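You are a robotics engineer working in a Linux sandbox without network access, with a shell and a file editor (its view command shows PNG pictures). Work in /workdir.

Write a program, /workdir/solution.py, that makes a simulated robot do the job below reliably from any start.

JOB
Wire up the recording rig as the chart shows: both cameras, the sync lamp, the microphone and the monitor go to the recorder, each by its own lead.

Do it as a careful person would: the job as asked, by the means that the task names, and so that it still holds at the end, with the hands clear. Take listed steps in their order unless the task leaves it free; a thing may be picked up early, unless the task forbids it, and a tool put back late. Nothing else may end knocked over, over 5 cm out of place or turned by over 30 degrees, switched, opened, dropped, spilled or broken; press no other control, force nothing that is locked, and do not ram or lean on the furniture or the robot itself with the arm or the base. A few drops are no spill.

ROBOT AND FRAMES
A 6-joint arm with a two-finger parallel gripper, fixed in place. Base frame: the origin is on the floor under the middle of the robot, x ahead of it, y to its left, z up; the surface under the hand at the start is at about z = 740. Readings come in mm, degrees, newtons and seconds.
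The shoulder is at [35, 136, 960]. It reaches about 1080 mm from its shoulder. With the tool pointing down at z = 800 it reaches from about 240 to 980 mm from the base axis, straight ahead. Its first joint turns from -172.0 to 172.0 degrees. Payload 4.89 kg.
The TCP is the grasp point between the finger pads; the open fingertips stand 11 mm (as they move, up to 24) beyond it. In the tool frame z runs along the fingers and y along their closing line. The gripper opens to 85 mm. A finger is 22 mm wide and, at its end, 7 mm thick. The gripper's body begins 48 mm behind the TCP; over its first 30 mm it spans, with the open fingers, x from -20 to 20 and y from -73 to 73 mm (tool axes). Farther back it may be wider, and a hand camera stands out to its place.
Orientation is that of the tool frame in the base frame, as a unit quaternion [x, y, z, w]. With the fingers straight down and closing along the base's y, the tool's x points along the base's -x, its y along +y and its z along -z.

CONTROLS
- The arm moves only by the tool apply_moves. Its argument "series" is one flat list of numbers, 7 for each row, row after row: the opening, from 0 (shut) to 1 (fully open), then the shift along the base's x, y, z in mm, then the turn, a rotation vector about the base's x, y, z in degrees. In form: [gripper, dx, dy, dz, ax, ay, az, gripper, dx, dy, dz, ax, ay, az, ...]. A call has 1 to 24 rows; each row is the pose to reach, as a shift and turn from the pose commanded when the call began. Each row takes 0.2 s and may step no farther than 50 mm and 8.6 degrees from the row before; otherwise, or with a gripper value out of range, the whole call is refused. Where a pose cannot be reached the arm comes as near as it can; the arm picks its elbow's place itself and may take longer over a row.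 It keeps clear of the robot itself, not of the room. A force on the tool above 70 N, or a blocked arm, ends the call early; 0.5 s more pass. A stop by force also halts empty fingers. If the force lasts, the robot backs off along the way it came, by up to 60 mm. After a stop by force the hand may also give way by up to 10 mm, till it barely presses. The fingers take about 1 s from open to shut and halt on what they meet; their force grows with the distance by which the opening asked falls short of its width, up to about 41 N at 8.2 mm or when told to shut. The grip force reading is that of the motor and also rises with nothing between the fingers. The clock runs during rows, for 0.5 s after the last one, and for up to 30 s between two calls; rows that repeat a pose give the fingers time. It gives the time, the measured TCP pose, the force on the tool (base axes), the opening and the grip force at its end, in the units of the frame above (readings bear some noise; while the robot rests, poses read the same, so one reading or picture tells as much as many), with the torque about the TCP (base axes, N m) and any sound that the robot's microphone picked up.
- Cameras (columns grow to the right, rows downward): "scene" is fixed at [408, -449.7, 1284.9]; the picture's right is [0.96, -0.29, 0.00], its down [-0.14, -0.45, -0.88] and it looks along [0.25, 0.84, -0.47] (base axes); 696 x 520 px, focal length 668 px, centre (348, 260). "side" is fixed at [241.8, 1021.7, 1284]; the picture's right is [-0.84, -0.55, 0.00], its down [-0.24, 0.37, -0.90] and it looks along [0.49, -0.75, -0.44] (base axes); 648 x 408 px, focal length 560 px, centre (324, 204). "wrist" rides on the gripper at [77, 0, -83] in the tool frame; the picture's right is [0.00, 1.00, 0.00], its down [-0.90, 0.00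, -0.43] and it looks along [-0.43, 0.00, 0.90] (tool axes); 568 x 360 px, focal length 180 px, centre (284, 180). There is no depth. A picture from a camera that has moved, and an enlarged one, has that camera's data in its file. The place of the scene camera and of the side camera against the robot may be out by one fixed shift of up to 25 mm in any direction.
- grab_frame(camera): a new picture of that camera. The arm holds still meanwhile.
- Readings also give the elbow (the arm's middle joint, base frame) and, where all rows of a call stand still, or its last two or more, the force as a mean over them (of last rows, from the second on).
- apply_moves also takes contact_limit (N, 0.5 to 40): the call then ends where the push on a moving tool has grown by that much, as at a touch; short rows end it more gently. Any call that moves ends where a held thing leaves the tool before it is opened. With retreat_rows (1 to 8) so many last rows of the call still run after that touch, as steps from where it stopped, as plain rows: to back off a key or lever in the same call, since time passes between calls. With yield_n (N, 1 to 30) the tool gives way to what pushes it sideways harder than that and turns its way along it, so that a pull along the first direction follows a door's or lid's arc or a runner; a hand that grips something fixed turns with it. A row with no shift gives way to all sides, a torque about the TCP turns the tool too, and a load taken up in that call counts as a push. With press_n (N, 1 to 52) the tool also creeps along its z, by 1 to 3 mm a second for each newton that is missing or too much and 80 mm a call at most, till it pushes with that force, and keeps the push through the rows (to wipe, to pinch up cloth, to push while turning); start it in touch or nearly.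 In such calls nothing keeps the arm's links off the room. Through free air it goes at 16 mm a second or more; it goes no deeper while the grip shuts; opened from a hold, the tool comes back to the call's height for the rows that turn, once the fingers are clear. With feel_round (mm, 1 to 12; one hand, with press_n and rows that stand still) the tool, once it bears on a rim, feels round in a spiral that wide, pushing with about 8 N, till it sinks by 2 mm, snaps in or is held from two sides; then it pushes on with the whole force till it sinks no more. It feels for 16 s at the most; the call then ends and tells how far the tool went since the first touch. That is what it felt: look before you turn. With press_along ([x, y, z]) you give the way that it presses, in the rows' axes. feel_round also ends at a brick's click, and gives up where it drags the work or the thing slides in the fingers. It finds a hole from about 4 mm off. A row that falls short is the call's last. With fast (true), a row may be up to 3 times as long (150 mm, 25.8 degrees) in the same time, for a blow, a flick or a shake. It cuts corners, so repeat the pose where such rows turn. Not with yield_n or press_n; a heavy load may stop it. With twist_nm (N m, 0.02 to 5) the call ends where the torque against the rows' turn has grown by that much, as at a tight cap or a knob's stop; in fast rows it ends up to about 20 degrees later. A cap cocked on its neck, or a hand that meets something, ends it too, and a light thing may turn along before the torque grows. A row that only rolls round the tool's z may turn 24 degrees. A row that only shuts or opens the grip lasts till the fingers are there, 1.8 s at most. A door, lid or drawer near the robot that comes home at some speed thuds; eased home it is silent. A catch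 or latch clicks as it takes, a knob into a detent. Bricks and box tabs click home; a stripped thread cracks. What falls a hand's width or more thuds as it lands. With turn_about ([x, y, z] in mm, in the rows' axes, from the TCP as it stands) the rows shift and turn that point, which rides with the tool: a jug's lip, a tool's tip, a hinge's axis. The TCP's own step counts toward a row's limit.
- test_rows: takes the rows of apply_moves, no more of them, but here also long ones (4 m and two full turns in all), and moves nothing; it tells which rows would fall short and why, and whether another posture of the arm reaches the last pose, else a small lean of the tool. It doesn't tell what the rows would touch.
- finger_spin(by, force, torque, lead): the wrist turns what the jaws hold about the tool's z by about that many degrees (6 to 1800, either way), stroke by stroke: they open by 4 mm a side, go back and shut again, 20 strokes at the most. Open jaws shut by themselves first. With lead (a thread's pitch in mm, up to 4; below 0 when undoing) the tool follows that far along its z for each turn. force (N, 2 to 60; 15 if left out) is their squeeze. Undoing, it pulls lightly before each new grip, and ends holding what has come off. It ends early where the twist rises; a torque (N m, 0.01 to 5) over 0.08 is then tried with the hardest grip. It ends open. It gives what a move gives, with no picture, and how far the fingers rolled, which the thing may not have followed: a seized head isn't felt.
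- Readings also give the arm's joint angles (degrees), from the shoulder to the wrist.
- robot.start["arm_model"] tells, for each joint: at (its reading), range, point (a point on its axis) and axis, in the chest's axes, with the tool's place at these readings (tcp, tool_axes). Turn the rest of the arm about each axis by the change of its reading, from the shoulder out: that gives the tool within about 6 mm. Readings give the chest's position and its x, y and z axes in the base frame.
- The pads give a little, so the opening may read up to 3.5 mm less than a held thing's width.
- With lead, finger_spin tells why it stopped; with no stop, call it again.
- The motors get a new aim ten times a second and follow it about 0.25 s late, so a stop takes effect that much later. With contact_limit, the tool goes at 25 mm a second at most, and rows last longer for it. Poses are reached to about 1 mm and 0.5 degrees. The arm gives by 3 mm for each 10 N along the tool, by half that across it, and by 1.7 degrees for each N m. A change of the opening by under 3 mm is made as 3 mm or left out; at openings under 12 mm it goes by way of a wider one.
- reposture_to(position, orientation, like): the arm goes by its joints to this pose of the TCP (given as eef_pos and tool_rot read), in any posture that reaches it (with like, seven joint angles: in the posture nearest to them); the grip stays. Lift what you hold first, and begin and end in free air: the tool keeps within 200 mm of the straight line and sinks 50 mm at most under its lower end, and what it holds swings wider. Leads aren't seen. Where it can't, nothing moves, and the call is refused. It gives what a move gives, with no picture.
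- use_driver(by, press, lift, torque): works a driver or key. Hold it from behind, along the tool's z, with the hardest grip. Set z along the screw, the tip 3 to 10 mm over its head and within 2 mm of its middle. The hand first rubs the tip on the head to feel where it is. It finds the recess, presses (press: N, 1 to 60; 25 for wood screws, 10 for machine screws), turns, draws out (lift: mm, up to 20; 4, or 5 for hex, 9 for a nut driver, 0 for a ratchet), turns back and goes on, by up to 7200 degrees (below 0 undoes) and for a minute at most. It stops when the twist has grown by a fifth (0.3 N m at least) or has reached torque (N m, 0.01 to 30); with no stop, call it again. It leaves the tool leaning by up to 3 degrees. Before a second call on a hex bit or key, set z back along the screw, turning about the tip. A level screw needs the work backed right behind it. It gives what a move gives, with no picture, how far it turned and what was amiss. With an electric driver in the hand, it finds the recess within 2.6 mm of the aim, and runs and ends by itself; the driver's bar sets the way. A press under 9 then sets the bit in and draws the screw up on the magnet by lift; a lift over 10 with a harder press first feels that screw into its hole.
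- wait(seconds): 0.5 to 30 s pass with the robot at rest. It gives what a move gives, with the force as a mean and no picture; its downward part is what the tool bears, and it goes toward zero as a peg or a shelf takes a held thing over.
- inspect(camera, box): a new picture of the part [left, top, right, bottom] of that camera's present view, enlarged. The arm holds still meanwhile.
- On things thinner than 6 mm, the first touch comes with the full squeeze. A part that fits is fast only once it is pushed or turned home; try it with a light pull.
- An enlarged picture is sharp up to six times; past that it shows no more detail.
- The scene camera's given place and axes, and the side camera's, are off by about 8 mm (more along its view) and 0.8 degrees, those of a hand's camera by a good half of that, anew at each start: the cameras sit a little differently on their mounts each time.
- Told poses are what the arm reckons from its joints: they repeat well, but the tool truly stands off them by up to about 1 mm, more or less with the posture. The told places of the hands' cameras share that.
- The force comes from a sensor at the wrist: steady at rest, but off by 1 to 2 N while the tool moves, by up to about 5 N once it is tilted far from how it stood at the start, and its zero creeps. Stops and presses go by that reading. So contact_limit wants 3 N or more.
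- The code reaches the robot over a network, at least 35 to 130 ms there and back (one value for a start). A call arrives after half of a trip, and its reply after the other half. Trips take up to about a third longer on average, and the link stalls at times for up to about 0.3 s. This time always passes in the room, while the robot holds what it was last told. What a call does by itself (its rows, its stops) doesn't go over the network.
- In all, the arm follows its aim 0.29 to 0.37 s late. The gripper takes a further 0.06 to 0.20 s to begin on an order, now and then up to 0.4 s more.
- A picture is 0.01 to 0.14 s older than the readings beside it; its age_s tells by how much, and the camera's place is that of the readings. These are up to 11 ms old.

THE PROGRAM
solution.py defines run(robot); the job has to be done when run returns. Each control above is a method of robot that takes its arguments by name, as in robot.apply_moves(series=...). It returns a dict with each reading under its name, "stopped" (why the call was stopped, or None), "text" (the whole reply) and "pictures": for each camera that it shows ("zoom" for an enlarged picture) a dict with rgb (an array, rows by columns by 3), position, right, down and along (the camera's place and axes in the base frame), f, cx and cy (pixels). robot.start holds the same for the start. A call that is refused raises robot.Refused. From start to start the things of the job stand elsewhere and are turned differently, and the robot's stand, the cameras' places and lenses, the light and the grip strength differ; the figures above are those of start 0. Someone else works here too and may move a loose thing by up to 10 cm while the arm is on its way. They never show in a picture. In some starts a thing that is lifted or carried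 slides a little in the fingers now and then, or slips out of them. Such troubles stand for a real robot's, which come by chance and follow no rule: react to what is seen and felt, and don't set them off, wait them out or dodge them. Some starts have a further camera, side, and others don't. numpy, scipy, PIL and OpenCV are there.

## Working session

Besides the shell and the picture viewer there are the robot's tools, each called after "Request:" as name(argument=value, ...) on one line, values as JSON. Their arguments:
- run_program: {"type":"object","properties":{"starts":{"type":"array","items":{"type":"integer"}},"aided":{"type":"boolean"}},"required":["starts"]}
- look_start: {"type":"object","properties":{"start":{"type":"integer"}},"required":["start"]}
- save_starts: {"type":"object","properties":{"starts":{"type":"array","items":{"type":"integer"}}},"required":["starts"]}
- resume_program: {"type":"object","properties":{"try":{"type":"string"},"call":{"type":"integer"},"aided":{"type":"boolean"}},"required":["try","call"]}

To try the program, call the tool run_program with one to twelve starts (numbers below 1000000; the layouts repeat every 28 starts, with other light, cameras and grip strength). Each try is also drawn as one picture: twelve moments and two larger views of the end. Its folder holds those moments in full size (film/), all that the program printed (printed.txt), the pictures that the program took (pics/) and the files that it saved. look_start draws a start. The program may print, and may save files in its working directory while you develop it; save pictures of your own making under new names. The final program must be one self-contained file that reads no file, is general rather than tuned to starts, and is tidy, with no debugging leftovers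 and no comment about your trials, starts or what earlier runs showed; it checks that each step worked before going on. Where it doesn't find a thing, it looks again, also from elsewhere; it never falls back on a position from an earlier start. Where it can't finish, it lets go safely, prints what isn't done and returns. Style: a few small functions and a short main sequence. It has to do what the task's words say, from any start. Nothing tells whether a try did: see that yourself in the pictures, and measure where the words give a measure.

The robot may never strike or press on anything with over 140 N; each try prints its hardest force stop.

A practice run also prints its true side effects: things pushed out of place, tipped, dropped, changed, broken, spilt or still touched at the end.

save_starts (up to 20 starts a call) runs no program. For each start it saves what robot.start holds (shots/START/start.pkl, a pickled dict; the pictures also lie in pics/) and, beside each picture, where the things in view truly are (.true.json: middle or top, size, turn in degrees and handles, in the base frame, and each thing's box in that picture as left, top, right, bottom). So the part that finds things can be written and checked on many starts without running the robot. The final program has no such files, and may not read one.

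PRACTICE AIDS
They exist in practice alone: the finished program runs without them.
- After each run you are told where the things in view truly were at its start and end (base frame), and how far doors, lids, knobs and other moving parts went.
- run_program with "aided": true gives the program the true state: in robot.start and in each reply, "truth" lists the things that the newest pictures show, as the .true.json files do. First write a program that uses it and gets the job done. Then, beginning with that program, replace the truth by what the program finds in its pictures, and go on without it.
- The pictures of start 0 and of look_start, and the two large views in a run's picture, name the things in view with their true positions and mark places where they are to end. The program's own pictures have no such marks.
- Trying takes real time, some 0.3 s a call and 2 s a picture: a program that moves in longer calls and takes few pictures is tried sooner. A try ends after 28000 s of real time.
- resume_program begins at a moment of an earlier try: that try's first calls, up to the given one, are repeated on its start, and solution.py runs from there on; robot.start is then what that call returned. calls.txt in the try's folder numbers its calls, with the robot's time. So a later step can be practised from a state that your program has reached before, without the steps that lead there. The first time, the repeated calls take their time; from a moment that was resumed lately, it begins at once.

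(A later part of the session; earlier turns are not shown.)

```bash
cd /workdir && cat src/4_see.py
```

```text
def colours(view):
    """Each pixel's hue, and its red, green and blue against the table's green."""
    rgb = cv2.GaussianBlur(view.rgb.astype(np.float32), (0, 0), 0.7) + 2
    r, g, b = rgb.transpose(2, 0, 1)
    green = (g > 1.12 * r) & (g > 1.03 * b) & (g > 70)
    rgb *= TABLE_GREEN / (np.median(rgb[green], axis=0) if green.sum() > 2000 else TABLE_GREEN)
    hue = np.log(rgb[..., ::2] / rgb[..., 1:2])
    return hue / np.maximum(np.linalg.norm(hue, axis=2, keepdims=True), 1), rgb / TABLE_GREEN[1]


def masks(view):
    """For the table and for each lead's colour, the pixels that show it."""
    hue, rgb = colours(view)
    nearest = np.argmin([np.linalg.norm(hue - h, axis=2) for h in HUES.values()], axis=0)
    found = {name: ((nearest == k) & (rgb.min(2) > 0.8 if name == 'white' else rgb.max(2) > 0.25)).astype(np.float32)
             for k, name in enumerate(HUES)}
    found['yellow'] *= 1 - cv2.dilate(found['orange'], np.ones((3, 3)))  # orange fades into green by way of yellow
    return found


def overhead(rig, camera, lean):
    """A pose within reach that has the camera at this place, or as near it as may be."""
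    turn = attitude(rig.heading, lean)
    return within_reach(camera - turn.apply(CAMERA), turn)


class Survey:
    """A map of the table in front of the rig, a cell to the mm."""

    def __init__(self, hand, rig):
        self.rig, self.cells = rig, grid(rig.point(200, 0, 5), rig.axes[1], -rig.axes[0], 1240, 400, 1)
        self.maps = {name: np.zeros(self.cells.shape[:2], bool) for name in HUES}
        self.outs, self.lefts, _ = rig.local(self.cells).transpose(2, 0, 1)
        stations = [(-370, self.lefts < -190), (-20, abs(self.lefts + 20) <= 170), (310, self.lefts > 150)]
        hand.opening = 85
        for left, part in stations[::-1 if rig.local(hand.pose.place)[1] > 0 else 1]:
            hand.travel(*overhead(rig, rig.point(190, left, 400), -5))
            view = hand.look(rig.point(160, left, 0), 1.8)
            for name, mask in masks(view).items():
                self.maps[name] |= part & (view.sample(mask, self.cells) > 0.5)
        green = cv2.morphologyEx(self.maps['table'].astype(np.uint8), cv2.MORPH_OPEN, np.ones((15, 15)))
        self.top = cv2.fillConvexPoly(np.zeros_like(green), cv2.convexHull(cv2.findNonZero(green)), 1) > 0

    def shape(self, lead):
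        mask = (self.maps[lead.colour] & self.top & (self.outs > 5)).astype(np.uint8)
        return cv2.morphologyEx(mask, cv2.MORPH_OPEN, np.ones((2, 2)))

    def hidden(self, lower, upper):
        """How many square mm of one lead fill gaps in another."""
        lines = (cv2.line(np.zeros((21, 21), np.uint8), (10 - x, 10 - y), (10 + x, 10 + y), 1)
                 for x, y, _ in (np.round(10 * level(heading)).astype(int).tolist() for heading in range(0, 180, 15)))
        own = self.shape(lower)
        return int(np.sum(np.max([cv2.morphologyEx(own, cv2.MORPH_CLOSE, line) for line in lines], 0) & self.shape(upper)))

    def covers(self, upper, lower):
        return self.hidden(lower, upper) > 1.3 * self.hidden(upper, lower) + 5

    def in_way(self, other, lead):
        """Whether the other lead lies where this one's loop will come to lie."""
        right, left = sorted(SOCKETS[name][0] for name in (lead.device, lead.socket))
        return self.shape(other)[(right - 25 < self.lefts) & (self.lefts < left + 25)].sum() > 200

    def distances(self, place):
        return np.linalg.norm(self.cells[..., :2] - place[:2], axis=2)

    def from_anchor(self, lead):
        """Each cell's distance from the end of the lead that is plugged in, if one is."""
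        ends = [self.distances(self.rig.sockets[name]) for name in (lead.device, lead.socket) if name in self.rig.filled]
        return ends[0] if ends else np.full(self.top.shape, 300.0)

    def plugs(self, lead):
        """Where plugs of this lead seem to lie, the clearest first."""
        mask = (self.maps[lead.colour] & self.top & (self.from_anchor(lead) > 50)).astype(np.float32)
        offsets = self.cells[:71, :71] - self.cells[35, 35]
        half, nose = KINDS[lead.kind].width / 2, KINDS[lead.kind].nose
        scores = []
        for heading in range(0, 360, 8):
            x, y = offsets @ level(heading), abs(offsets @ level(heading + 90))
            body, tail = (abs(x) < 13) & (y < half - 1), (abs(x + 22) < 7) & (y < 2)
            around = ((abs(x) < 14) & (abs(y - half - 5) < 2) | (abs(x + 22) < 4) & (abs(y - 8) < 2.5)
                      | (abs(x - 19 - nose) < 3) & (y < 6))
            kernel = body / body.sum() + 0.3 * tail / tail.sum() - around / around.sum()
            scores.append(cv2.filter2D(mask, -1, kernel.astype(np.float32), borderType=cv2.BORDER_CONSTANT))
        best, headings, found = np.max(scores, 0), 8 * np.argmax(scores, 0), []
        while best.max() > 0.7 and len(found) < 3:
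            i, j = np.unravel_index(best.argmax(), best.shape)
            place = self.cells[i, j] + BODY / 2 * level(headings[i, j])
            found.append(Pose(np.append(place[:2], TABLE + THICK / 2), facing(headings[i, j])))
            for back in (0, 15, 30):
                best[self.distances(self.cells[i, j] - back * level(headings[i, j])) < 16] = 0
        return found

    def free_spot(self, lead, near):
        """A place on the table, within the lead's reach, with room for the fingers round a plug."""
        others = np.max([self.shape(other) for other in CHART if other != lead], 0)
        clear, edge = (cv2.distanceTransform(np.pad(mask[1:-1, 1:-1], 1).astype(np.uint8), cv2.DIST_L2, 3)
                       for mask in (others == 0, self.top))
        score = (np.minimum(clear, 50) - 0.15 * self.distances(near) - np.maximum(150 - self.outs, 0)
                 - np.maximum(110 - edge, 0) - np.maximum(self.from_anchor(lead) - 350, 0))
        return self.cells.reshape(-1, 3)[score.argmax()] * [1, 1, 0] + TABLE * UP

    def handles(self, lead, cost):
        """Places where the lead's cord lies free for the fingers, with its heading there, by rising cost."""
        own = self.maps[lead.colour] & self.top
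        offsets = self.cells[:45, :45] - self.cells[22, 22]
        own_near, table_near = np.pad(own, 22), np.pad(self.maps['table'], 22)
        spots = np.argwhere(own & (self.from_anchor(lead) > 150))[::5]
        for i, j in sorted(spots, key=lambda spot: cost[tuple(spot)]):
            cord = offsets[own_near[i:i + 45, j:j + 45] & (np.linalg.norm(offsets, axis=2) < 12)]
            if len(cord) > 50:
                middle, heading = cord.mean(0), heading_of(np.linalg.eigh(np.cov(cord.T))[1][:, -1])
                x, y = abs((offsets - middle) @ level(heading)), abs((offsets - middle) @ level(heading + 90))
                if table_near[i:i + 45, j:j + 45][(x < 12) & (y > 4.5) & (y < 16)].mean() > 0.97:
                    yield self.cells[i, j] + middle, heading


def plug_parts(kind):
    """Points whose hulls are the plug's body and its strain relief."""
    ring = np.array([level(a)[[2, 0, 1]] for a in range(0, 360, 10)])
    back = -level(0)
    relief = np.vstack([BODY * back + 4 * ring, (BODY + RELIEF) * back + 2.6 * ring])
    if len(KINDS[kind].hole) == 1:
        return np.vstack([THICK / 2 * ring, (BODY - 1.2) * back + THICK / 2 * ring, BODY * back + 5.3 * ring]), relief
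    signs = np.stack(np.meshgrid(*[(-1, 1)] * 3), -1).reshape(-1, 1, 3)
    rounding = np.array([(1, 0, 0), (0, 1, 0), (0, 0, 1), (.7, .7, 0), (.7, 0, .7), (0, .7, .7), (.58, .58, .58)])
    corners = signs * (np.array([BODY, KINDS[kind].width, THICK]) / 2 - 1.5 + 1.5 * rounding)
    return corners.reshape(-1, 3) + BODY / 2 * back, relief


def outline(view, part, pose):
    """Points on the silhouette of a part, in the plug's frame, and their outward normals in the picture."""
    pixels = view.pixel(pose.place + pose.turn.apply(part))
    hull = cv2.convexHull(pixels.astype(np.float32), returnPoints=False).ravel()
    hull = np.append(hull, hull[0])
    sides = np.diff(pixels[hull], axis=0)
    lengths = np.linalg.norm(sides, axis=1)
    at = np.interp(np.arange(0, lengths.sum(), 4), np.append(0, lengths.cumsum()), np.arange(len(hull)))
    k, share = at.astype(int), at[:, None] % 1
    return part[hull[k]] * (1 - share) + part[hull[k + 1]] * share, sides[k] @ [[0, -1], [1, 0]] / lengths[k, None]


def likeness(view, colour):
    """How much each pixel looks like a lead of this colour; for white, its brightness counts too."""
    hue, rgb = colours(view)
    own, bright = np.linalg.norm(hue - HUES[colour], axis=2), rgb.max(2)
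    other = np.min([np.linalg.norm(hue - h, axis=2) for name, h in HUES.items() if name != colour], axis=0)
    like = np.clip((other / (other + own) - 0.25) / 0.45, 0, 1)
    if colour == 'white':
        return (0.7 * like * np.clip((bright - 0.3) / 0.35, 0, 1) + np.log(1 + 2 * bright)).astype(np.float32)
    return (like * np.clip((bright - 0.08) / 0.15, 0, 1)).astype(np.float32)


def edges(view, image, lead, pose, reach):
    """Seeks the plug's edge across its expected outline: model points, normals, pixels found, and their strength."""
    points, normals = map(np.vstack, zip(*[outline(view, part, pose) for part in plug_parts(lead.kind)]))
    if lead.colour == 'white':
        beside_nose = (points[:, 0] < -2) | (abs(points[:, 1]) > 7.5)
        points, normals = points[beside_nose], normals[beside_nose]
    scale = view.f / np.linalg.norm(pose.place - view.place)
    steps = np.arange(-round(reach * scale) - 5, round(reach * scale) + 6)
    pixels = view.pixel(pose.place + pose.turn.apply(points))
    profile = read_pixels(image, pixels[:, None] + steps[:, None] * normals[:, None])
    fall = cv2.filter2D(profile, -1, np.array([[.1, .2, .3, .4, 0, -.4, -.3, -.2, -.1]]))[:, 4:-4]
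    nearest = (fall * np.exp(-0.5 * (steps[4:-4] / steps[-5]) ** 2)).argmax(1)
    return points, normals, pixels + steps[4:-4][nearest, None] * normals, np.clip(fall.max(1) / 0.4, 0, 1) ** 2


def fit_plug(views, lead, guess, doubt):
    """Fits the plug's outline to the views. doubt: by how many mm and degrees the guess may be off, in its own axes.

    Gives the pose, and the share of the outline that was found in the worst view."""
    images = [likeness(view, lead.colour) for view in views]

    def moved(x):
        x = x * doubt
        return join(guess, Pose(x[:3], Rot.from_rotvec(x[3:], degrees=True)))

    def gaps(x):
        place, turn = moved(x)
        return [np.sum((view.pixel(place + turn.apply(points)) - pixels) * normals, 1) * strength
                for view, (points, normals, pixels, strength) in zip(views, found)]

    x = np.zeros(6)
    for reach in (6, 5, 3, 2, 1, 1):
        found = [edges(view, image, lead, moved(x), reach) for view, image in zip(views, images)]
        x = least_squares(lambda x: np.concatenate([*gaps(x), 8 * x]), x, loss='soft_l1', f_scale=reach).x
    return moved(x), min(np.mean((f[3] > 0.4) & (abs(gap) < 2.5)) for f, gap in zip(found, gaps(x)))
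```

```bash
cd /workdir && cat src/5_do.py src/dev_tools.py src/none.py
```

```text
def along(pose, distance):
    return pose.place + pose.turn.apply([distance, 0, 0])


def flat(pose):
    return Pose(pose.place, facing(heading_of(pose.turn.apply(level(0)))))


def grasp_of(lean, back=6.0):
    """The tool in the frame of a plug: the fingers this far behind its shoulder, their tips just above its underside."""
    s, c = np.sin(np.radians(lean)), np.cos(np.radians(lean))
    return Pose(np.array([-8 * c - 21.3 * s - back, 0, 21.3 * c + 8 * s + 4 - THICK / 2]), attitude(0, lean))


def seated(rig, name, skew=0.0):
    """The pose of a plug that is home in this socket, yawed and rolled by skew about the middle of its nose."""
    turn = facing(rig.heading + skew, skew)
    return Pose(rig.sockets[name] + 8 * level(rig.heading) - turn.apply([8, 0, 0]), turn)


def least_skew(rig, name, grasp):
    """By how many degrees a plug has to be held askew for the arm to reach this socket; None if it can't."""
    return next((skew for skew in range(9) if reachable(join(seated(rig, name, skew), grasp), 5 - skew)), None)


def choose_grasp(rig, plug, names):
    """The grasp and the socket for a plug: with room for the hand here, and the straightest way in there."""
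    grasps = [grasp_of(lean) for lean in (30, 35, 26, 40, 44, 48)]
    grasps = [g for g in grasps if reachable(join(flat(plug), g)) and rig.room_for(join(flat(plug), g))]
    for name in names:
        options = [g for g in grasps if least_skew(rig, name, g) is not None]
        if options:
            return max(options, key=lambda g: min(stretch(join(seated(rig, name), g))[0], 20)), name
    return None, None


def fit_lying(views, lead, guess, doubt):
    """Fits a plug that lies on the table, flat or on its side."""
    lift, width = 2 * len(views) - 2, KINDS[lead.kind].width
    ways = [(0, THICK, [doubt, doubt, lift, 0, lift, 2 * doubt]), (90, width, [doubt, lift, doubt, 0, 2 * doubt, lift])]
    fits = [fit_plug(views, lead, Pose(np.append(guess.place[:2], TABLE + high / 2), flat(guess).turn * facing(0, roll)), free)
            for roll, high, free in ways[:1 + (width > THICK)]]
    return max(fits, key=lambda fit: fit[1])


def look_at_plug(hand, rig, lead, guess):
    """Measures a plug from above. Gives the view and the plug's pose, which is None where no plug lies."""
    middle = along(guess, -BODY / 2)
    hand.travel(*overhead(rig, middle + 310 * UP + 85 * rig.axes[0], 0))
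    view = hand.look(middle, 6)
    plug, share = fit_lying([view], lead, guess, 20)
    log('  look', round(share, 2), rs(rig, plug))
    return view, plug if share > 0.42 else None


def pick_up(hand, rig, lead, above, plug, grasp):
    """Closes the fingers on a plug that lies on the table. Gives its pose in the tool's frame."""
    width = KINDS[lead.kind].width
    hand.opening = width + 9
    tool = join(flat(plug), grasp)
    hand.travel(tool.place + 35 * UP, tool.turn)
    plug, share = fit_lying([above, hand.look(along(plug, -BODY / 2), 5)], lead, plug, 10)
    log('  refit', round(share, 2), rs(rig, plug))
    if share < 0.4:
        raise Failed('the plug is no longer where it was')
    tool = join(flat(plug), grasp)
    hand.settle(Pose(tool.place + 18 * UP, tool.turn))
    hand.move(*tool, contact_limit=5)
    short = hand.pose.place[2] - tool.place[2]
    if short > 3.5:
        raise Blocked('something lies under the fingers')
    gripped = hand.grip(0)
    log('  grip', round(short, 1), gripped, hand.reply['grasp_force'])
    if width > THICK and abs(gripped - THICK) < 1:
        turn_over(hand, rig, flat(plug), grasp)
        raise Failed('the plug lay on its side')
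    if abs(gripped - width) > 1.2:
        raise Blocked('the fingers did not close on the plug alone')
    return Pose(join(inverse(hand.pose), plug).place * [1, 0, 1], grasp.turn.inv())


def turn_over(hand, rig, plug, grasp):
    """Rolls a plug that was gripped lying on its side, and lets it down on its broad face."""
    tools = [join(Pose(plug.place, plug.turn * facing(0, roll)), grasp) for roll in (60, -60)]
    tools = [Pose(tool.place + (TABLE + 3 - hand_points(tool)[:, 2].min()) * UP, tool.turn) for tool in tools]
    tools = [tool for tool in tools if reachable(tool) and rig.room_for(tool)]
    if not tools:
        raise Blocked('there is no room to turn the plug over')
    tool = min(tools, key=lambda tool: abs(stretch(tool)[0] - 250))
    hand.go(hand.pose.place + 35 * UP, contact_limit=6)
    hand.go(tool.place + 15 * UP, tool.turn)
    hand.move(*tool, contact_limit=4)
    hand.grip(30)
    hand.go(tool.place - 45 * tool.turn.apply(UP) + 15 * UP)


def drape(hand, rig, spot, heading, drop, **guard):
    """Lifts the held lead until its end, so far down, hangs free, and trails it from the spot along the heading."""
    here, way = hand.pose.place, level(rig.heading + heading)
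    raised = attitude(rig.heading + heading, angles(hand.pose)[1] + 20)
    start = spot + min(drop / 3, 70) * way + drop * UP
    hand.go(here + 15 * UP, contact_limit=6)
    hand.go(*within_reach(here + 150 * UP + 20 * rig.axes[0], hand.pose.turn), **guard)
    hand.go(*within_reach(rig.point(150, rig.local(here)[1], drop + 80), raised), gently=True, **guard)
    hand.go(*within_reach(start + 80 * UP, raised), gently=True, **guard)
    peek(hand, rig, 'hang')
    peek(hand, rig, 'hang')
    hand.go(*within_reach(start, raised), step=20, **guard)
    hand.go(*within_reach(start + drop / 4 * (way - 0.7 * UP), raised), step=25, **guard)
    log('  draped at', rig.local(spot), rig.local(hand.pose.place))


def lay_down(hand, spot, turn=None):
    """Lets go of whatever the fingers hold, on the table at this spot if its cord reaches that far."""
    here, turn = hand.pose.place, hand.pose.turn if turn is None else turn
    if hand.opening == 0 and hand.reply['grip_width'] > 1 and here[2] > TABLE + 40:
        hand.move(*within_reach(np.append(spot[:2], TABLE + 70), turn), **guarded(hand))
        hand.move(hand.pose.place - (hand_points(hand.pose)[:, 2].min() - TABLE - 3) * UP, contact_limit=4)
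    hand.grip(min(hand.reply['grip_width'] + 10, 85))
    hand.move(*within_reach(hand.pose.place + 50 * UP, hand.pose.turn))


def guarded(hand):
    """Low down, the hand goes slowly and stops at a touch or a tug."""
    return {} if hand.pose.place[2] > TABLE + 250 else {'contact_limit': 6}


def see_held(hand, lead, held):
    """Measures how the plug sits in the fingers now."""
    guess = join(hand.pose, held)
    plug, share = fit_plug([hand.look(along(guess, -BODY / 2), 4.5)], lead, guess, [1.5, 1, 1.5, 1, 6, 1])
    log('  held', round(share, 2), ps(join(inverse(guess), plug)), hand.reply['grip_width'])
    if share < 0.3 or abs(hand.reply['grip_width'] - KINDS[lead.kind].width) > 1.5:
        raise Failed('the plug is not in the fingers')
    return join(inverse(hand.pose), plug)


def push(hand, ahead, home, nose, limit):
    """Pushes on in short steps, giving way to the sides, until the plug snaps in, bears on the plate or sticks.

    Then eases off, and tells whether it snapped in, and how far from home it stands."""
    hand.nudge(0 * ahead)
    zero, aside = hand.force, np.zeros(3)
    trace = []  # dev
    for _ in range(30):
        moved = hand.nudge(1.5 * ahead + np.clip(aside / 8, -0.6, 0.6))
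        gap, force = (home - hand.pose.place) @ ahead, (zero - hand.force) @ ahead
        snapped, aside = 'snap' in hand.reply['text'], hand.force - zero + force * ahead
        if force > 2: trace.append('%.1f:%.0f(%.0f)%s' % (gap, force, np.linalg.norm(aside), 'S' * snapped))  # dev
        if snapped or not moved or gap < -5 or force > (limit if gap < (nose + 3) / 2 else 11):
            break
    log('  push', ' '.join(trace), '' if moved else 'SHORT')
    hand.nudge(-force / 2.8 * ahead + np.clip(aside / 8, -1, 1))
    return snapped, gap


def feel(hand, ahead, home):
    """Feels round for the hole with the plug's nose. Tells the same as push."""
    zero = hand.force
    hand.send([(0,) * 6] * 3, press_n=17, press_along=ahead.tolist(), feel_round=4)
    snapped, gap = 'snap' in hand.reply['text'], (home - hand.pose.place) @ ahead
    log('  feel', snapped, round(gap, 1), hand.force - zero, hand.reply['text'][:400].replace('\n', ' | '))
    hand.nudge((hand.force - zero) @ ahead / 2.8 * ahead)
    return snapped, gap


def let_go(hand, rig, lead):
    hand.grip(KINDS[lead.kind].width + 10)
    hand.go(hand.pose.place + 25 * UP + 15 * rig.axes[0])


def push_home(hand, rig, lead, name, gap):
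    """Presses a plug that stands off right in, with the fingers behind its body. Tells whether it snapped in."""
    place, turn = grasp_of(40, BODY + 2)
    tools = [join(Pose(rig.sockets[name], facing(rig.heading, roll)), Pose(place - 5 * UP, turn)) for roll in range(0, 40, 4)]
    home = next((tool for tool in tools if reachable(tool, 15)), tools[-1])
    start = home.place + (gap + 2) * rig.axes[0]
    hand.opening = 20
    hand.go(start + 30 * UP, home.turn)
    hand.go(start, home.turn, contact_limit=5)
    hand.grip(0)
    snapped, _ = push(hand, -rig.axes[0], home.place - 4 * rig.axes[0], 99, 30)
    let_go(hand, rig, lead)
    return snapped


def plug_in(hand, rig, lead, held, name):
    """Brings the held plug to its socket and pushes it home."""
    ahead, nose = -rig.axes[0], KINDS[lead.kind].nose
    skew = least_skew(rig, name, inverse(held))
    if skew is None:
        raise Failed(f'{name} is out of reach')
    tool = join(seated(rig, name, skew), inverse(held))
    hand.go(*within_reach(tool.place - 110 * ahead + 60 * UP, tool.turn), **guarded(hand))
    hand.go(*within_reach(tool.place - 45 * ahead + 30 * UP, tool.turn), contact_limit=6)
    for _ in range(3):
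        hand.go(tool.place - (nose + 20) * ahead, tool.turn, contact_limit=8)
        held = see_held(hand, lead, held)
        tool = join(seated(rig, name, skew), inverse(held))
        hand.settle(Pose(tool.place - (nose + 3) * ahead + dev_offset(name), tool.turn))
        snapped, gap = push(hand, ahead, tool.place, nose, 15 if skew > 3 else 23)
        if not snapped and gap > (nose + 3) / 2:
            snapped, gap = feel(hand, ahead, tool.place)
        if snapped or gap < (nose + 3) / 2:
            let_go(hand, rig, lead)
            rig.filled.add(name)
            if not snapped and not push_home(hand, rig, lead, name, max(gap, 0) + 3):
                check(hand, rig, lead, name)
            return
        hand.nudge(-10 * ahead, 3)
    raise Failed(f'the plug does not enter {name}')


def see_gap(hand, rig, lead, name):
    """By how many mm the plug in this socket stands off from home; None where there is none."""
    home, hand.opening = seated(rig, name), 85
    for out, aside in [(90, 0), (170, -60), (60, 60)]:
        hand.travel(*overhead(rig, home.place + [out, aside, 290] @ rig.axes, 0))
        view = hand.look(along(home, -BODY / 2), 5.5)
        fits = [fit_plug([view], lead, Pose(along(home, -gap), home.turn), [20, 1.5, 0, 0, 0, 3]) for gap in (0, 7)]
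        plug, share = max(fits, key=lambda fit: fit[1])
        off = join(inverse(home), plug).place
        log('  seen', name, round(share, 2), off)
        if share > 0.4 and abs(off[1]) < 4:
            return -off[0]
    return None


def check(hand, rig, lead, name):
    """Checks by sight that the plug is home, and presses it in if it stands off. Tells whether it is home."""
    gap = see_gap(hand, rig, lead, name)
    if gap is not None and gap > 2.5:
        hand.travel(*within_reach(rig.sockets[name] + 70 * rig.axes[0] + 70 * UP, attitude(rig.heading, 40)))
        gap = 0 if push_home(hand, rig, lead, name, gap) else see_gap(hand, rig, lead, name)
    (rig.filled.discard if gap is None else rig.filled.add)(name)
    return gap is not None and gap <= 2.5


def take_plug(hand, rig, lead, guesses, names, tried):
    """Grips a loose plug of the lead. Gives its pose in the tool's frame and its socket, or None."""
    for guess in guesses:
        if any(np.linalg.norm(guess.place - place) < 10 for place in tried):
            continue
        above, plug = look_at_plug(hand, rig, lead, guess)
        grasp, name = choose_grasp(rig, plug, names) if plug else (None, None)
        if grasp:
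            try:
                return pick_up(hand, rig, lead, above, plug, grasp), name
            except Blocked:
                tried.append(guess.place)
                raise
    return None, None


def take_cord(hand, rig, survey, lead):
    """Grips the lead's cord where it lies free, as near behind a loose plug as may be."""
    behind = [survey.distances(along(plug, -90)) for plug in survey.plugs(lead)[:len(rig.open_ends(lead))]]
    for spot, heading in survey.handles(lead, np.min(behind, 0) if behind else -survey.from_anchor(lead)):
        tools = [Pose(np.append(spot[:2], TABLE + FINGERTIP), attitude(h, 0)) for h in (heading, heading + 180)]
        tools = [tool for tool in tools if reachable(tool) and rig.room_for(tool)]
        if tools:
            break
    else:
        raise Failed(f'the {lead.colour} lead is not to be got at')
    tool = min(tools, key=lambda tool: abs(angles(tool)[0]))
    log('  cord at', rig.local(spot), round(heading))
    hand.opening = 16
    hand.travel(tool.place + 20 * UP, tool.turn)
    hand.move(tool.place - 2 * UP, tool.turn, contact_limit=4)
    hand.nudge(0.5 * UP)
    if not 1 < hand.grip(0) < 9:
        raise Failed('the cord is not in the fingers')


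def choose(rig, survey, leads, parked):
    """The lead to take next, and whether it has to be parked rather than wired.

    Only a lead with none on top of it is lifted, and none is wired over one that is still loose."""
    for lead in leads:
        if len(rig.open_ends(lead)) == 1:
            return lead, False
    lying = [lead for lead in leads if lead not in parked]
    free = [lead for lead in lying if not any(survey.covers(other, lead) for other in lying if other != lead)] or lying
    log('  free', [lead.colour for lead in free], {a.colour[0] + '/' + b.colour[0]: survey.hidden(b, a) for a in lying for b in lying if a != b and survey.hidden(b, a)})
    for lead in free[::-1] + [lead for lead in parked if lead in leads][-1:]:
        if not any(survey.in_way(other, lead) for other in lying if other != lead):
            return lead, False
    return min(free, key=lambda lead: ('red', 'blue', 'orange', 'white', 'yellow').index(lead.colour)), True


def put_aside(hand, rig, lane):
    """Lays the held lead out straight along a lane. Gives the pose in which the held end is left."""
    usual = attitude(rig.heading, angles(hand.pose)[1])
    drape(hand, rig, rig.point(240, lane, 0), 0, LEAD_LENGTH)
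    lay_down(hand, rig.point(-260, lane, 0), usual)
    return Pose(np.append(hand.pose.place[:2], TABLE + THICK / 2) + 25 * level(rig.heading), facing(rig.heading))


def advance(hand, rig, survey, lead, park, parked, tried):
    """Plugs in one end of the lead, or parks it, or lays it out so that a plug can be taken."""
    names = sorted(rig.open_ends(lead), key=SOCKETS.get, reverse=True)
    guesses = ([parked[lead]] if lead in parked else []) + survey.plugs(lead)
    held, name = take_plug(hand, rig, lead, guesses, [lead.socket] if park else names, tried)
    if not held:
        take_cord(hand, rig, survey, lead)
    parked.pop(lead, None)
    if len(names) == 1 and held:
        hand.go(hand.pose.place + 40 * UP + 10 * rig.axes[0], contact_limit=6)
        plug_in(hand, rig, lead, held, name)
    elif len(names) == 1:
        spot = survey.free_spot(lead, rig.sockets[names[0]] + 170 * rig.axes[0])
        heading = 90 * np.sign(rig.axes[1] @ (sum(rig.sockets[end] for end in (lead.device, lead.socket)) - 2 * rig.sockets[names[0]]))
        drape(hand, rig, spot, heading, 130, contact_limit=6)
        lay_down(hand, spot + 100 * level(rig.heading + heading))
    elif held and not park:
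        drape(hand, rig, survey.free_spot(lead, rig.point(190, SOCKETS[name][0] - 310, 0)), 90, LEAD_LENGTH)
        plug_in(hand, rig, lead, held, name)
    else:
        parked[lead] = put_aside(hand, rig, LANES[len(parked) % len(LANES)])


def wire(hand, rig):
    """Works on until every lead is in at both ends, or has been tried often enough."""
    parked, tried, turns = {}, [], Counter()
    while leads := [lead for lead in CHART if rig.open_ends(lead) and turns[lead] < TURNS]:
        survey = Survey(hand, rig)
        lead, park = choose(rig, survey, leads, parked)
        turns[lead] += 1
        log(lead.colour, 'PARK' * park, rig.open_ends(lead), 't', hand.reply['t'], dump(survey))
        try:
            advance(hand, rig, survey, lead, park, parked, tried)
        except Failed as trouble:
            log('  FAILED', trouble, hand.reply['stopped'], rig.local(hand.pose.place))
            lay_down(hand, survey.free_spot(lead, hand.pose.place))


def check_all(hand, rig):
    """Looks at every socket. Gives those that don't hold their plug."""
    ends = sorted(((lead, name) for lead in CHART for name in (lead.device, lead.socket)), key=lambda end: -SOCKETS[end[1]][0])
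    return [name for lead, name in ends if not check(hand, rig, lead, name)]


def run(robot):
    robot = Timed(robot)  # dev
    hand, loose = Hand(robot), 'all'
    try:
        rig = find_rig(hand)
        for name in sorted(DEVICES, key=DEVICES.get):
            rig.sockets[name] = measure_socket(hand, rig, name)
        wire(hand, rig)
        loose = check_all(hand, rig)
        hand.travel(rig.point(300, -100, 330), attitude(0, 10))
    except (Failed, robot.Refused) as trouble:
        print('stopped:', trouble)
    print('not done:', loose)
    robot.report()  # dev
import pickle
np.set_printoptions(suppress=True, linewidth=200, precision=1)
LOG = open('log.txt', 'w')
def log(*a): print(*a, file=LOG, flush=True)
SH = {'blue': 12.5, 'yellow': 12.5, 'orange': 14, 'red': 12, 'white': 14.5}
def true_plugs(things, colour):
    return [Pose(np.array(t['centre']) + level(t['yaw'] + 90) * SH[colour] + 0.5 * UP, facing(t['yaw'] + 90)) for t in things if t['name'] == colour + ' plug']
def ps(p): return '%s %s' % (p.place.round(1), p.turn.as_euler('ZYX', degrees=True).round(1))
COL = {'table': (110, 150, 110), 'white': (255, 255, 255), 'blue': (255, 80, 0), 'orange': (0, 140, 255), 'red': (0, 0, 220), 'yellow': (0, 240, 240)}
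NS = [0]
def dump(s):
    im = np.zeros((*s.top.shape, 3), np.uint8)
    for n, m in s.maps.items(): im[m] = COL[n]
    im[~s.top] //= 3
    cv2.imwrite('map%02d.png' % NS[0], im[:, ::-1]); NS[0] += 1; return 'map%02d' % (NS[0] - 1)
import time
TURNS = 5
def rs(rig, p): return '%s %s' % (rig.local(p.place).round(1), p.turn.as_euler('ZYX', degrees=True).round(0))
def dev_offset(name): return OFFSETS.get(name, np.zeros(3))
OFFSETS = {}
def peek(hand, rig, what):
    if 'truth' not in hand.robot.start: return
    r = hand.robot.grab_frame(camera='scene')
    log('  peek', what, 'tcp', rig.local(hand.pose.place), [(t['name'], (rig.local(np.array(t['centre'])) - rig.local(hand.pose.place)).round(), t['tilt'], t['yaw']) for t in r['truth'] if 'plug' in t['name'] and t['centre'][2] > 790])
class Timed:
    def __init__(s, robot): s.r, s.T, s.t0, s.c0 = robot, {}, time.time(), time.process_time()
    def __getattr__(s, k):
        v = getattr(s.r, k)
        if k in ('start', 'Refused'): return v
        def f(**a):
            t = time.time(); r = v(**a); e = s.T.setdefault(k, [0, 0]); e[0] += 1; e[1] += time.time() - t
            return r
        return f
    def report(s): log('TIME real', round(time.time() - s.t0), 'cpu', round(time.process_time() - s.c0), {k: (n, round(t)) for k, (n, t) in s.T.items()})
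```

```bash
cd /workdir && python3 lg.py 016_start22; python3 lg.py 016_start14
```

```text
 free [blue, orange, red, white, yellow] {o/w: 1, w/y: 1}
red PARK ['microphone', 'MIC'] t 49.0 map00
 look 0.83 [68.6 -11.3 6.5] [81 0 0] | refit 0.66 [68 -11 5.7] [81 -2 0] | grip 0.7 12.7 33.8 | hang 59 5 -531 | hang 58 0 -531 | draped at [240 -560 0] [37.3 -559.8 437]
 free [blue, orange, white, yellow] {w/b: 5, w/y: 1}
blue PARK ['white camera', 'CAM 1'] t 103.1 map01
 look 0.84 [21.6 -190.8 6.5] [80 0 0]
 look 0.84 [61.3 -184.3 6.5] [81 0 0] | refit 0.64 [61 -184.2 5.7] [81 0 0] | grip 0.9 16.1 33.5 | hang 43 96 -525 | hang 43 94 -526 | draped at [240 -475 0] [36.9 -474.3 437.3]
 free [orange, white, yellow] {w/y: 1}
yellow ['black camera', 'CAM 2'] t 163.6 map02
 look 0.83 [90.3 42.3 6.5] [-86 0 0] | refit 0.67 [89.9 42.2 5.6] [-86 -1 0] | grip 0.5 16.1 33.5 | hang -1 -49 -529 | hang 0 -49 -529 | draped at [190 -425 0] [190.2 -222.2 437.2] | held 0.56 [0.1 0.3 0.7] [0.4 -3 0] 16.1 | push..4.5:14(1) 1.4:11(0)S
yellow ['black camera'] t 253.8 map03
 look 0.82 [185.6 -394.5 6.5] [-77 0 0] | refit 0.66 [185.4 -394.5 6.1] [-77 0 0] | grip 0.1 16.1 34.2 | held 0.57 [0.1 0 0.4] [-1.2 0.5 0] 16.1 | push..4.3:15(1) 0.6:9(1)S
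 free [orange, white] {}
white ['monitor', 'SCREEN'] t 327.2 map04
 look 0.83 [158.4 75 6.5] [-91 0 0] | refit 0.8 [158.1 74.8 5.9] [-91 0 0] | grip 0.2 20.1 34.5 | hang -5 -74 -527 | hang -5 -73 -527 | draped at [190 -379 0] [190.8 -177 436.9] | held 0.59 [0.2 0.2 0.4] [0.9 -4.4 0] 20.1 | push..4.4:13(2) 1.0:8(0)S
white ['monitor'] t 414.3 map05
 look 0.82 [190.7 -361.5 6.5] [-77 0 0] | refit 0.75 [190.4 -361.6 6] [-77 0 0] | grip 0.0 20.1 33.8 | held 0.57 [0.7 0.1 0] [-1.1 0.3 0] 20.1 | push..5.1:13(3) 1.9:9(0)S
 free [orange] {}
orange ['sync lamp', 'SYNC'] t 485.2 map06
 look 0.83 [236.7 -43.5 6.5] [-87 0 0] | refit 0.72 [236.2 -43.7 5.7] [-87 -2 0] | grip 0.6 12.7 33.7 | hang -58 -64 -521 | hang -55 -62 -521 | draped at [182 3 0] [182.5 205.3 437] | held 0.52 [0.4 0.9 0.2] [0.7 -1.5 0] 12.7 | push..3.9:15(1) 0.1:9(0)S
orange ['SYNC'] t 575.4 map07
 look 0.83 [113.6 30.3 6.5] [-51 0 0] | refit 0.72 [113.3 30.3 5.9] [-52 -1 0] | grip 0.3 12.7 34.6 | held 0.55 [0.6 0.9 0.1] [0.5 -1.4 0] 12.7 | push..3.9:14(1) 0.4:8(1)S
blue ['white camera', 'CAM 1'] t 643.4 map08
 look 0.78 [-283.3 -475.7 6.5] [-3 0 0] | refit 0.66 [-284.6 -475.5 5.5] [-3 0 0]
 FAILED something lies under the fingers None [-261.3 -480 39]
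blue ['white camera', 'CAM 1'] t 673.6 map09
 look 0.74 [180.5 -543.8 6.5] [-147 0 0] | refit 0.65 [180.9 -544.1 5.8] [-147 0 0] | grip 0.6 16.1 33.2 | hang 7 -55 -525 | hang 7 -54 -525 | draped at [190 75 0] [190.1 277.5 437.5] | held 0.63 [3.3 0.8 0.3] [0.1 -3 0.1] 16.1 | push..2.9:15(2) -1.2:9(1)S
blue ['CAM 1'] t 777.1 map10
 look 0.84 [185.9 94.5 6.5] [-87 0 0] | refit 0.66 [185.7 94.5 5.4] [-87 1 0] | grip 2.8 16.1 33.4 | held 0.63 [1.7 0.5 0.1] [0.2 0 0.1] 16.1 | push..2.3:18(2) -1.8:13(0)S
red ['microphone', 'MIC'] t 853.4 map11
 look 0.0 [-274.6 -558.1 6.5] [0 0 0]
 FAILED the red lead is not to be got at None [-106.8 -526 233.4]
red ['microphone', 'MIC'] t 870.4 map12
 look 0.0 [-274.6 -558.1 6.5] [0 0 0]
 FAILED the red lead is not to be got at None [-106.7 -525.6 234]
red ['microphone', 'MIC'] t 889.7 map13
 look 0.0 [-274.6 -558.1 6.5] [0 0 0]
 FAILED the red lead is not to be got at None [-105.9 -524.9 233.5]
red ['microphone', 'MIC'] t 910.6 map14
 look 0.0 [-274.6 -558.1 6.5] [0 0 0]
 FAILED the red lead is not to be got at None [-106.7 -524.7 234.1] | ok0.2 | ok0.2
 seen microphone 0.0 [0 0 0]
 seen microphone 0.0 [0 0 0]
 seen microphone 0.0 [0 0 0] | ok0.2 | ok0.5
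 seen MIC 0.0 [0 0 0]
 seen MIC 0.0 [0 0 0]
 seen MIC 0.0 [0 0 0] | ok0.8 | ok-1 | ok-1.7 | ok0
TIME real 958 cpu 41 {'apply_moves': (444, 819), 'inspect': (112, 83), 'grab_frame': (12, 13)}
 free [blue, white] {b/r: 25, o/y: 96, w/o: 13, w/r: 1, w/y: 5, y/o: 27}
blue PARK ['white camera', 'CAM 1'] t 48.7 map00
 look 0.84 [63.4 -147.1 6.5] [113 0 0]
 look 0.84 [100.2 -162.6 6.5] [113 0 0]
 look 0.17 [-6.4 -357.2 6.5] [70 0 0]
 cord at [75 -276.1 5] 93 | hang 39 -7 -104 | hang 39 -7 -104 | draped at [240 -560 0] [37.9 -559.9 436.7]
 free [red, white] {o/y: 107, w/o: 15, w/r: 1, w/y: 3, y/o: 29, y/w: 2}
red PARK ['microphone', 'MIC'] t 108.6 map01
 look 0.83 [187.2 -135 6.5] [122 0 0] | refit 0.65 [187 -134.4 6.5] [123 -2 0] | grip 0.9 12.8 42.4 | hang -29 84 -523 | hang -28 79 -524 | draped at [240 -475 0] [37.2 -474.3 437.6]
 free [white] {o/y: 93, w/o: 8, w/y: 8, y/o: 22}
white ['monitor', 'SCREEN'] t 170.8 map02
 look 0.83 [179.4 156.8 6.5] [-61 0 0] | refit 0.78 [179.4 156.7 6.8] [-61 0 0] | grip 0.6 20.0 42.9 | hang 2 -22 -526 | hang 2 -23 -526 | draped at [190 -379 0] [190 -176.3 437.1] | held 0.59 [0.2 0.8 0.3] [0.1 0.1 0] 20.0 | push..3.5:14(2) 0.5:8(0)S
white ['monitor'] t 257.8 map03
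 look 0.83 [179.1 -357 6.5] [-86 0 0] | refit 0.72 [179 -357.2 6.7] [-86 0 0] | grip 0.2 20.0 42.4 | held 0.59 [1 0.5 0.2] [0 0.2 0.1] 20.0 | push..3.9:12(2) 0.7:8(1)S
 free [orange] {o/y: 100, y/o: 27}
orange PARK ['sync lamp', 'SYNC'] t 328.4 map04
 look 0.83 [144.6 -2.3 6.5] [-115 0 0] | refit 0.71 [144.6 -1.9 6.9] [-115 -1 0] | grip 0.4 12.8 42.4 | hang 40 25 -528 | hang 39 24 -528 | draped at [240 -520 0] [37.9 -520 437.8]
 free [yellow] {}
yellow ['black camera', 'CAM 2'] t 386.8 map05
 look 0.81 [79.5 142.9 6.5] [-77 0 0] | refit 0.66 [79.7 143.1 6.7] [-78 0 0] | grip 0.4 16.1 42.8 | hang -5 -11 -526 | hang -5 -12 -526 | draped at [190 -425 0] [190.7 -222.7 437.3] | held 0.51 [0.1 0.5 0.4] [0 0.4 0] 16.1 | push..4.9:13(2) 1.8:10(1)S
yellow ['black camera'] t 474.7 map06
 look 0.84 [241.4 -462.6 6.5] [-127 0 0] | refit 0.67 [241.5 -462.5 7] [-127 0 0] | grip 0.2 16.1 42.9 | held 0.49 [0.1 0.4 0.3] [0.2 0.2 0.1] 16.1 | push..5.3:14(2) 2.0:8(1)S
orange ['sync lamp', 'SYNC'] t 550.2 map07
 look 0.84 [-283.9 -520.2 6.5] [1 0 0] | refit 0.67 [-283.9 -520 6.7] [1 0 0] | grip 0.2 12.8 42.5 | hang 13 -32 -527 | hang 12 -30 -527 | draped at [190 -20 0] [190 182.4 437.8] | held 0.55 [0.1 0.7 0.1] [0.3 0.6 0] 12.8 | push..3.1:15(3) 0.3:8(1)S
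orange ['SYNC'] t 637.2 map08
 look 0.82 [186.5 21.1 6.5] [-75 0 0] | refit 0.7 [187 21.5 6.8] [-75 -1 0] | grip 0.1 12.8 43.3 | held 0.58 [0.5 0.4 0.3] [0 -1 0] 12.8 | push..3.5:15(2) 0.2:8(1)S
red ['microphone', 'MIC'] t 708.4 map09
 look 0.85 [-283.7 -475 6.5] [5 0 0] | refit 0.69 [-284.1 -474.9 6.5] [5 0 0] | grip 0.3 12.8 42.1 | hang -48 -37 -531 | hang -49 -31 -530 | draped at [190 -110 0] [189.7 92.5 437.5] | held 0.59 [0.1 0.6 0.1] [0.3 0.6 0] 12.8 | push..3.3:14(2) 0.1:9(1)S
red ['MIC'] t 791.9 map10
 look 0.83 [160.2 -79 6.5] [-66 0 0] | refit 0.71 [160.4 -79 6.5] [-67 -1 0] | grip 0.5 12.8 42.4 | held 0.59 [1.3 0.7 0.2] [0.5 -1.1 0] 12.8 | push..2.6:13(2) 0.2:10(1)S
blue ['white camera', 'CAM 1'] t 866.3 map11
 look 0.31 [-259.5 -565.1 8] [-28 0 90]
 look 0.25 [10.2 -554.5 6.5] [93 0 0]
 FAILED the blue lead is not to be got at None [16.1 -565.1 234.2]
blue ['white camera', 'CAM 1'] t 887.1 map12
 look 0.31 [-259.2 -565 8] [-27 0 90]
 look 0.55 [-10.1 -560.8 6.5] [5 0 0] | refit 0.52 [-10.5 -561.6 5] [3 0 0] | grip 1.6 16.1 43.1 | hang -13 88 -490 | hang -13 88 -490 | draped at [201 22 0] [200.8 225 437.4] | held 0.48 [0.1 0.5 0.2] [0 0.1 0] 16.1 | push 13.9:3(1) 12.9:4(1) 1.8:2(1) 1.4:4(1) 0.1:5(1) 0.7:7(0) 0.9:9(0) -1.3:12(2) -1.7:14(2) -2.4:17(5) -2.9:20(5) -3.3:23(5) -3.3:27(4) | push
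 seen white camera 0.54 [-11.8 2 0] | push
 seen white camera 0.54 [-11.9 1.9 0]
blue ['CAM 1'] t 1063.9 map13
 look 0.82 [190.7 177.9 6.5] [-125 0 0] | refit 0.31 [192.5 177.6 13.2] [-123 8 90]
 FAILED the plug is no longer where it was None [176.7 197.3 61.7]
blue ['CAM 1'] t 1092.3 map14
 look 0.83 [190.9 178.1 6.5] [-125 0 0] | refit 0.33 [192.2 177.3 13] [-122 7 90]
 FAILED the plug is no longer where it was None [177 197.4 61.7]
 seen white camera 0.53 [-11.9 1.9 0] | push
 seen white camera 0.55 [-11.7 2 0] | ok0.3 | ok0.2
 seen CAM 1 0.0 [0 0 0]
 seen CAM 1 0.0 [0 0 0]
 seen CAM 1 0.0 [0 0 0] | ok0.4 | ok0.4 | ok0.1 | ok0.4 | ok-1.3 | ok0.1
TIME real 1185 cpu 39 {'apply_moves': (571, 1040), 'inspect': (119, 89), 'grab_frame': (16, 16)}
```

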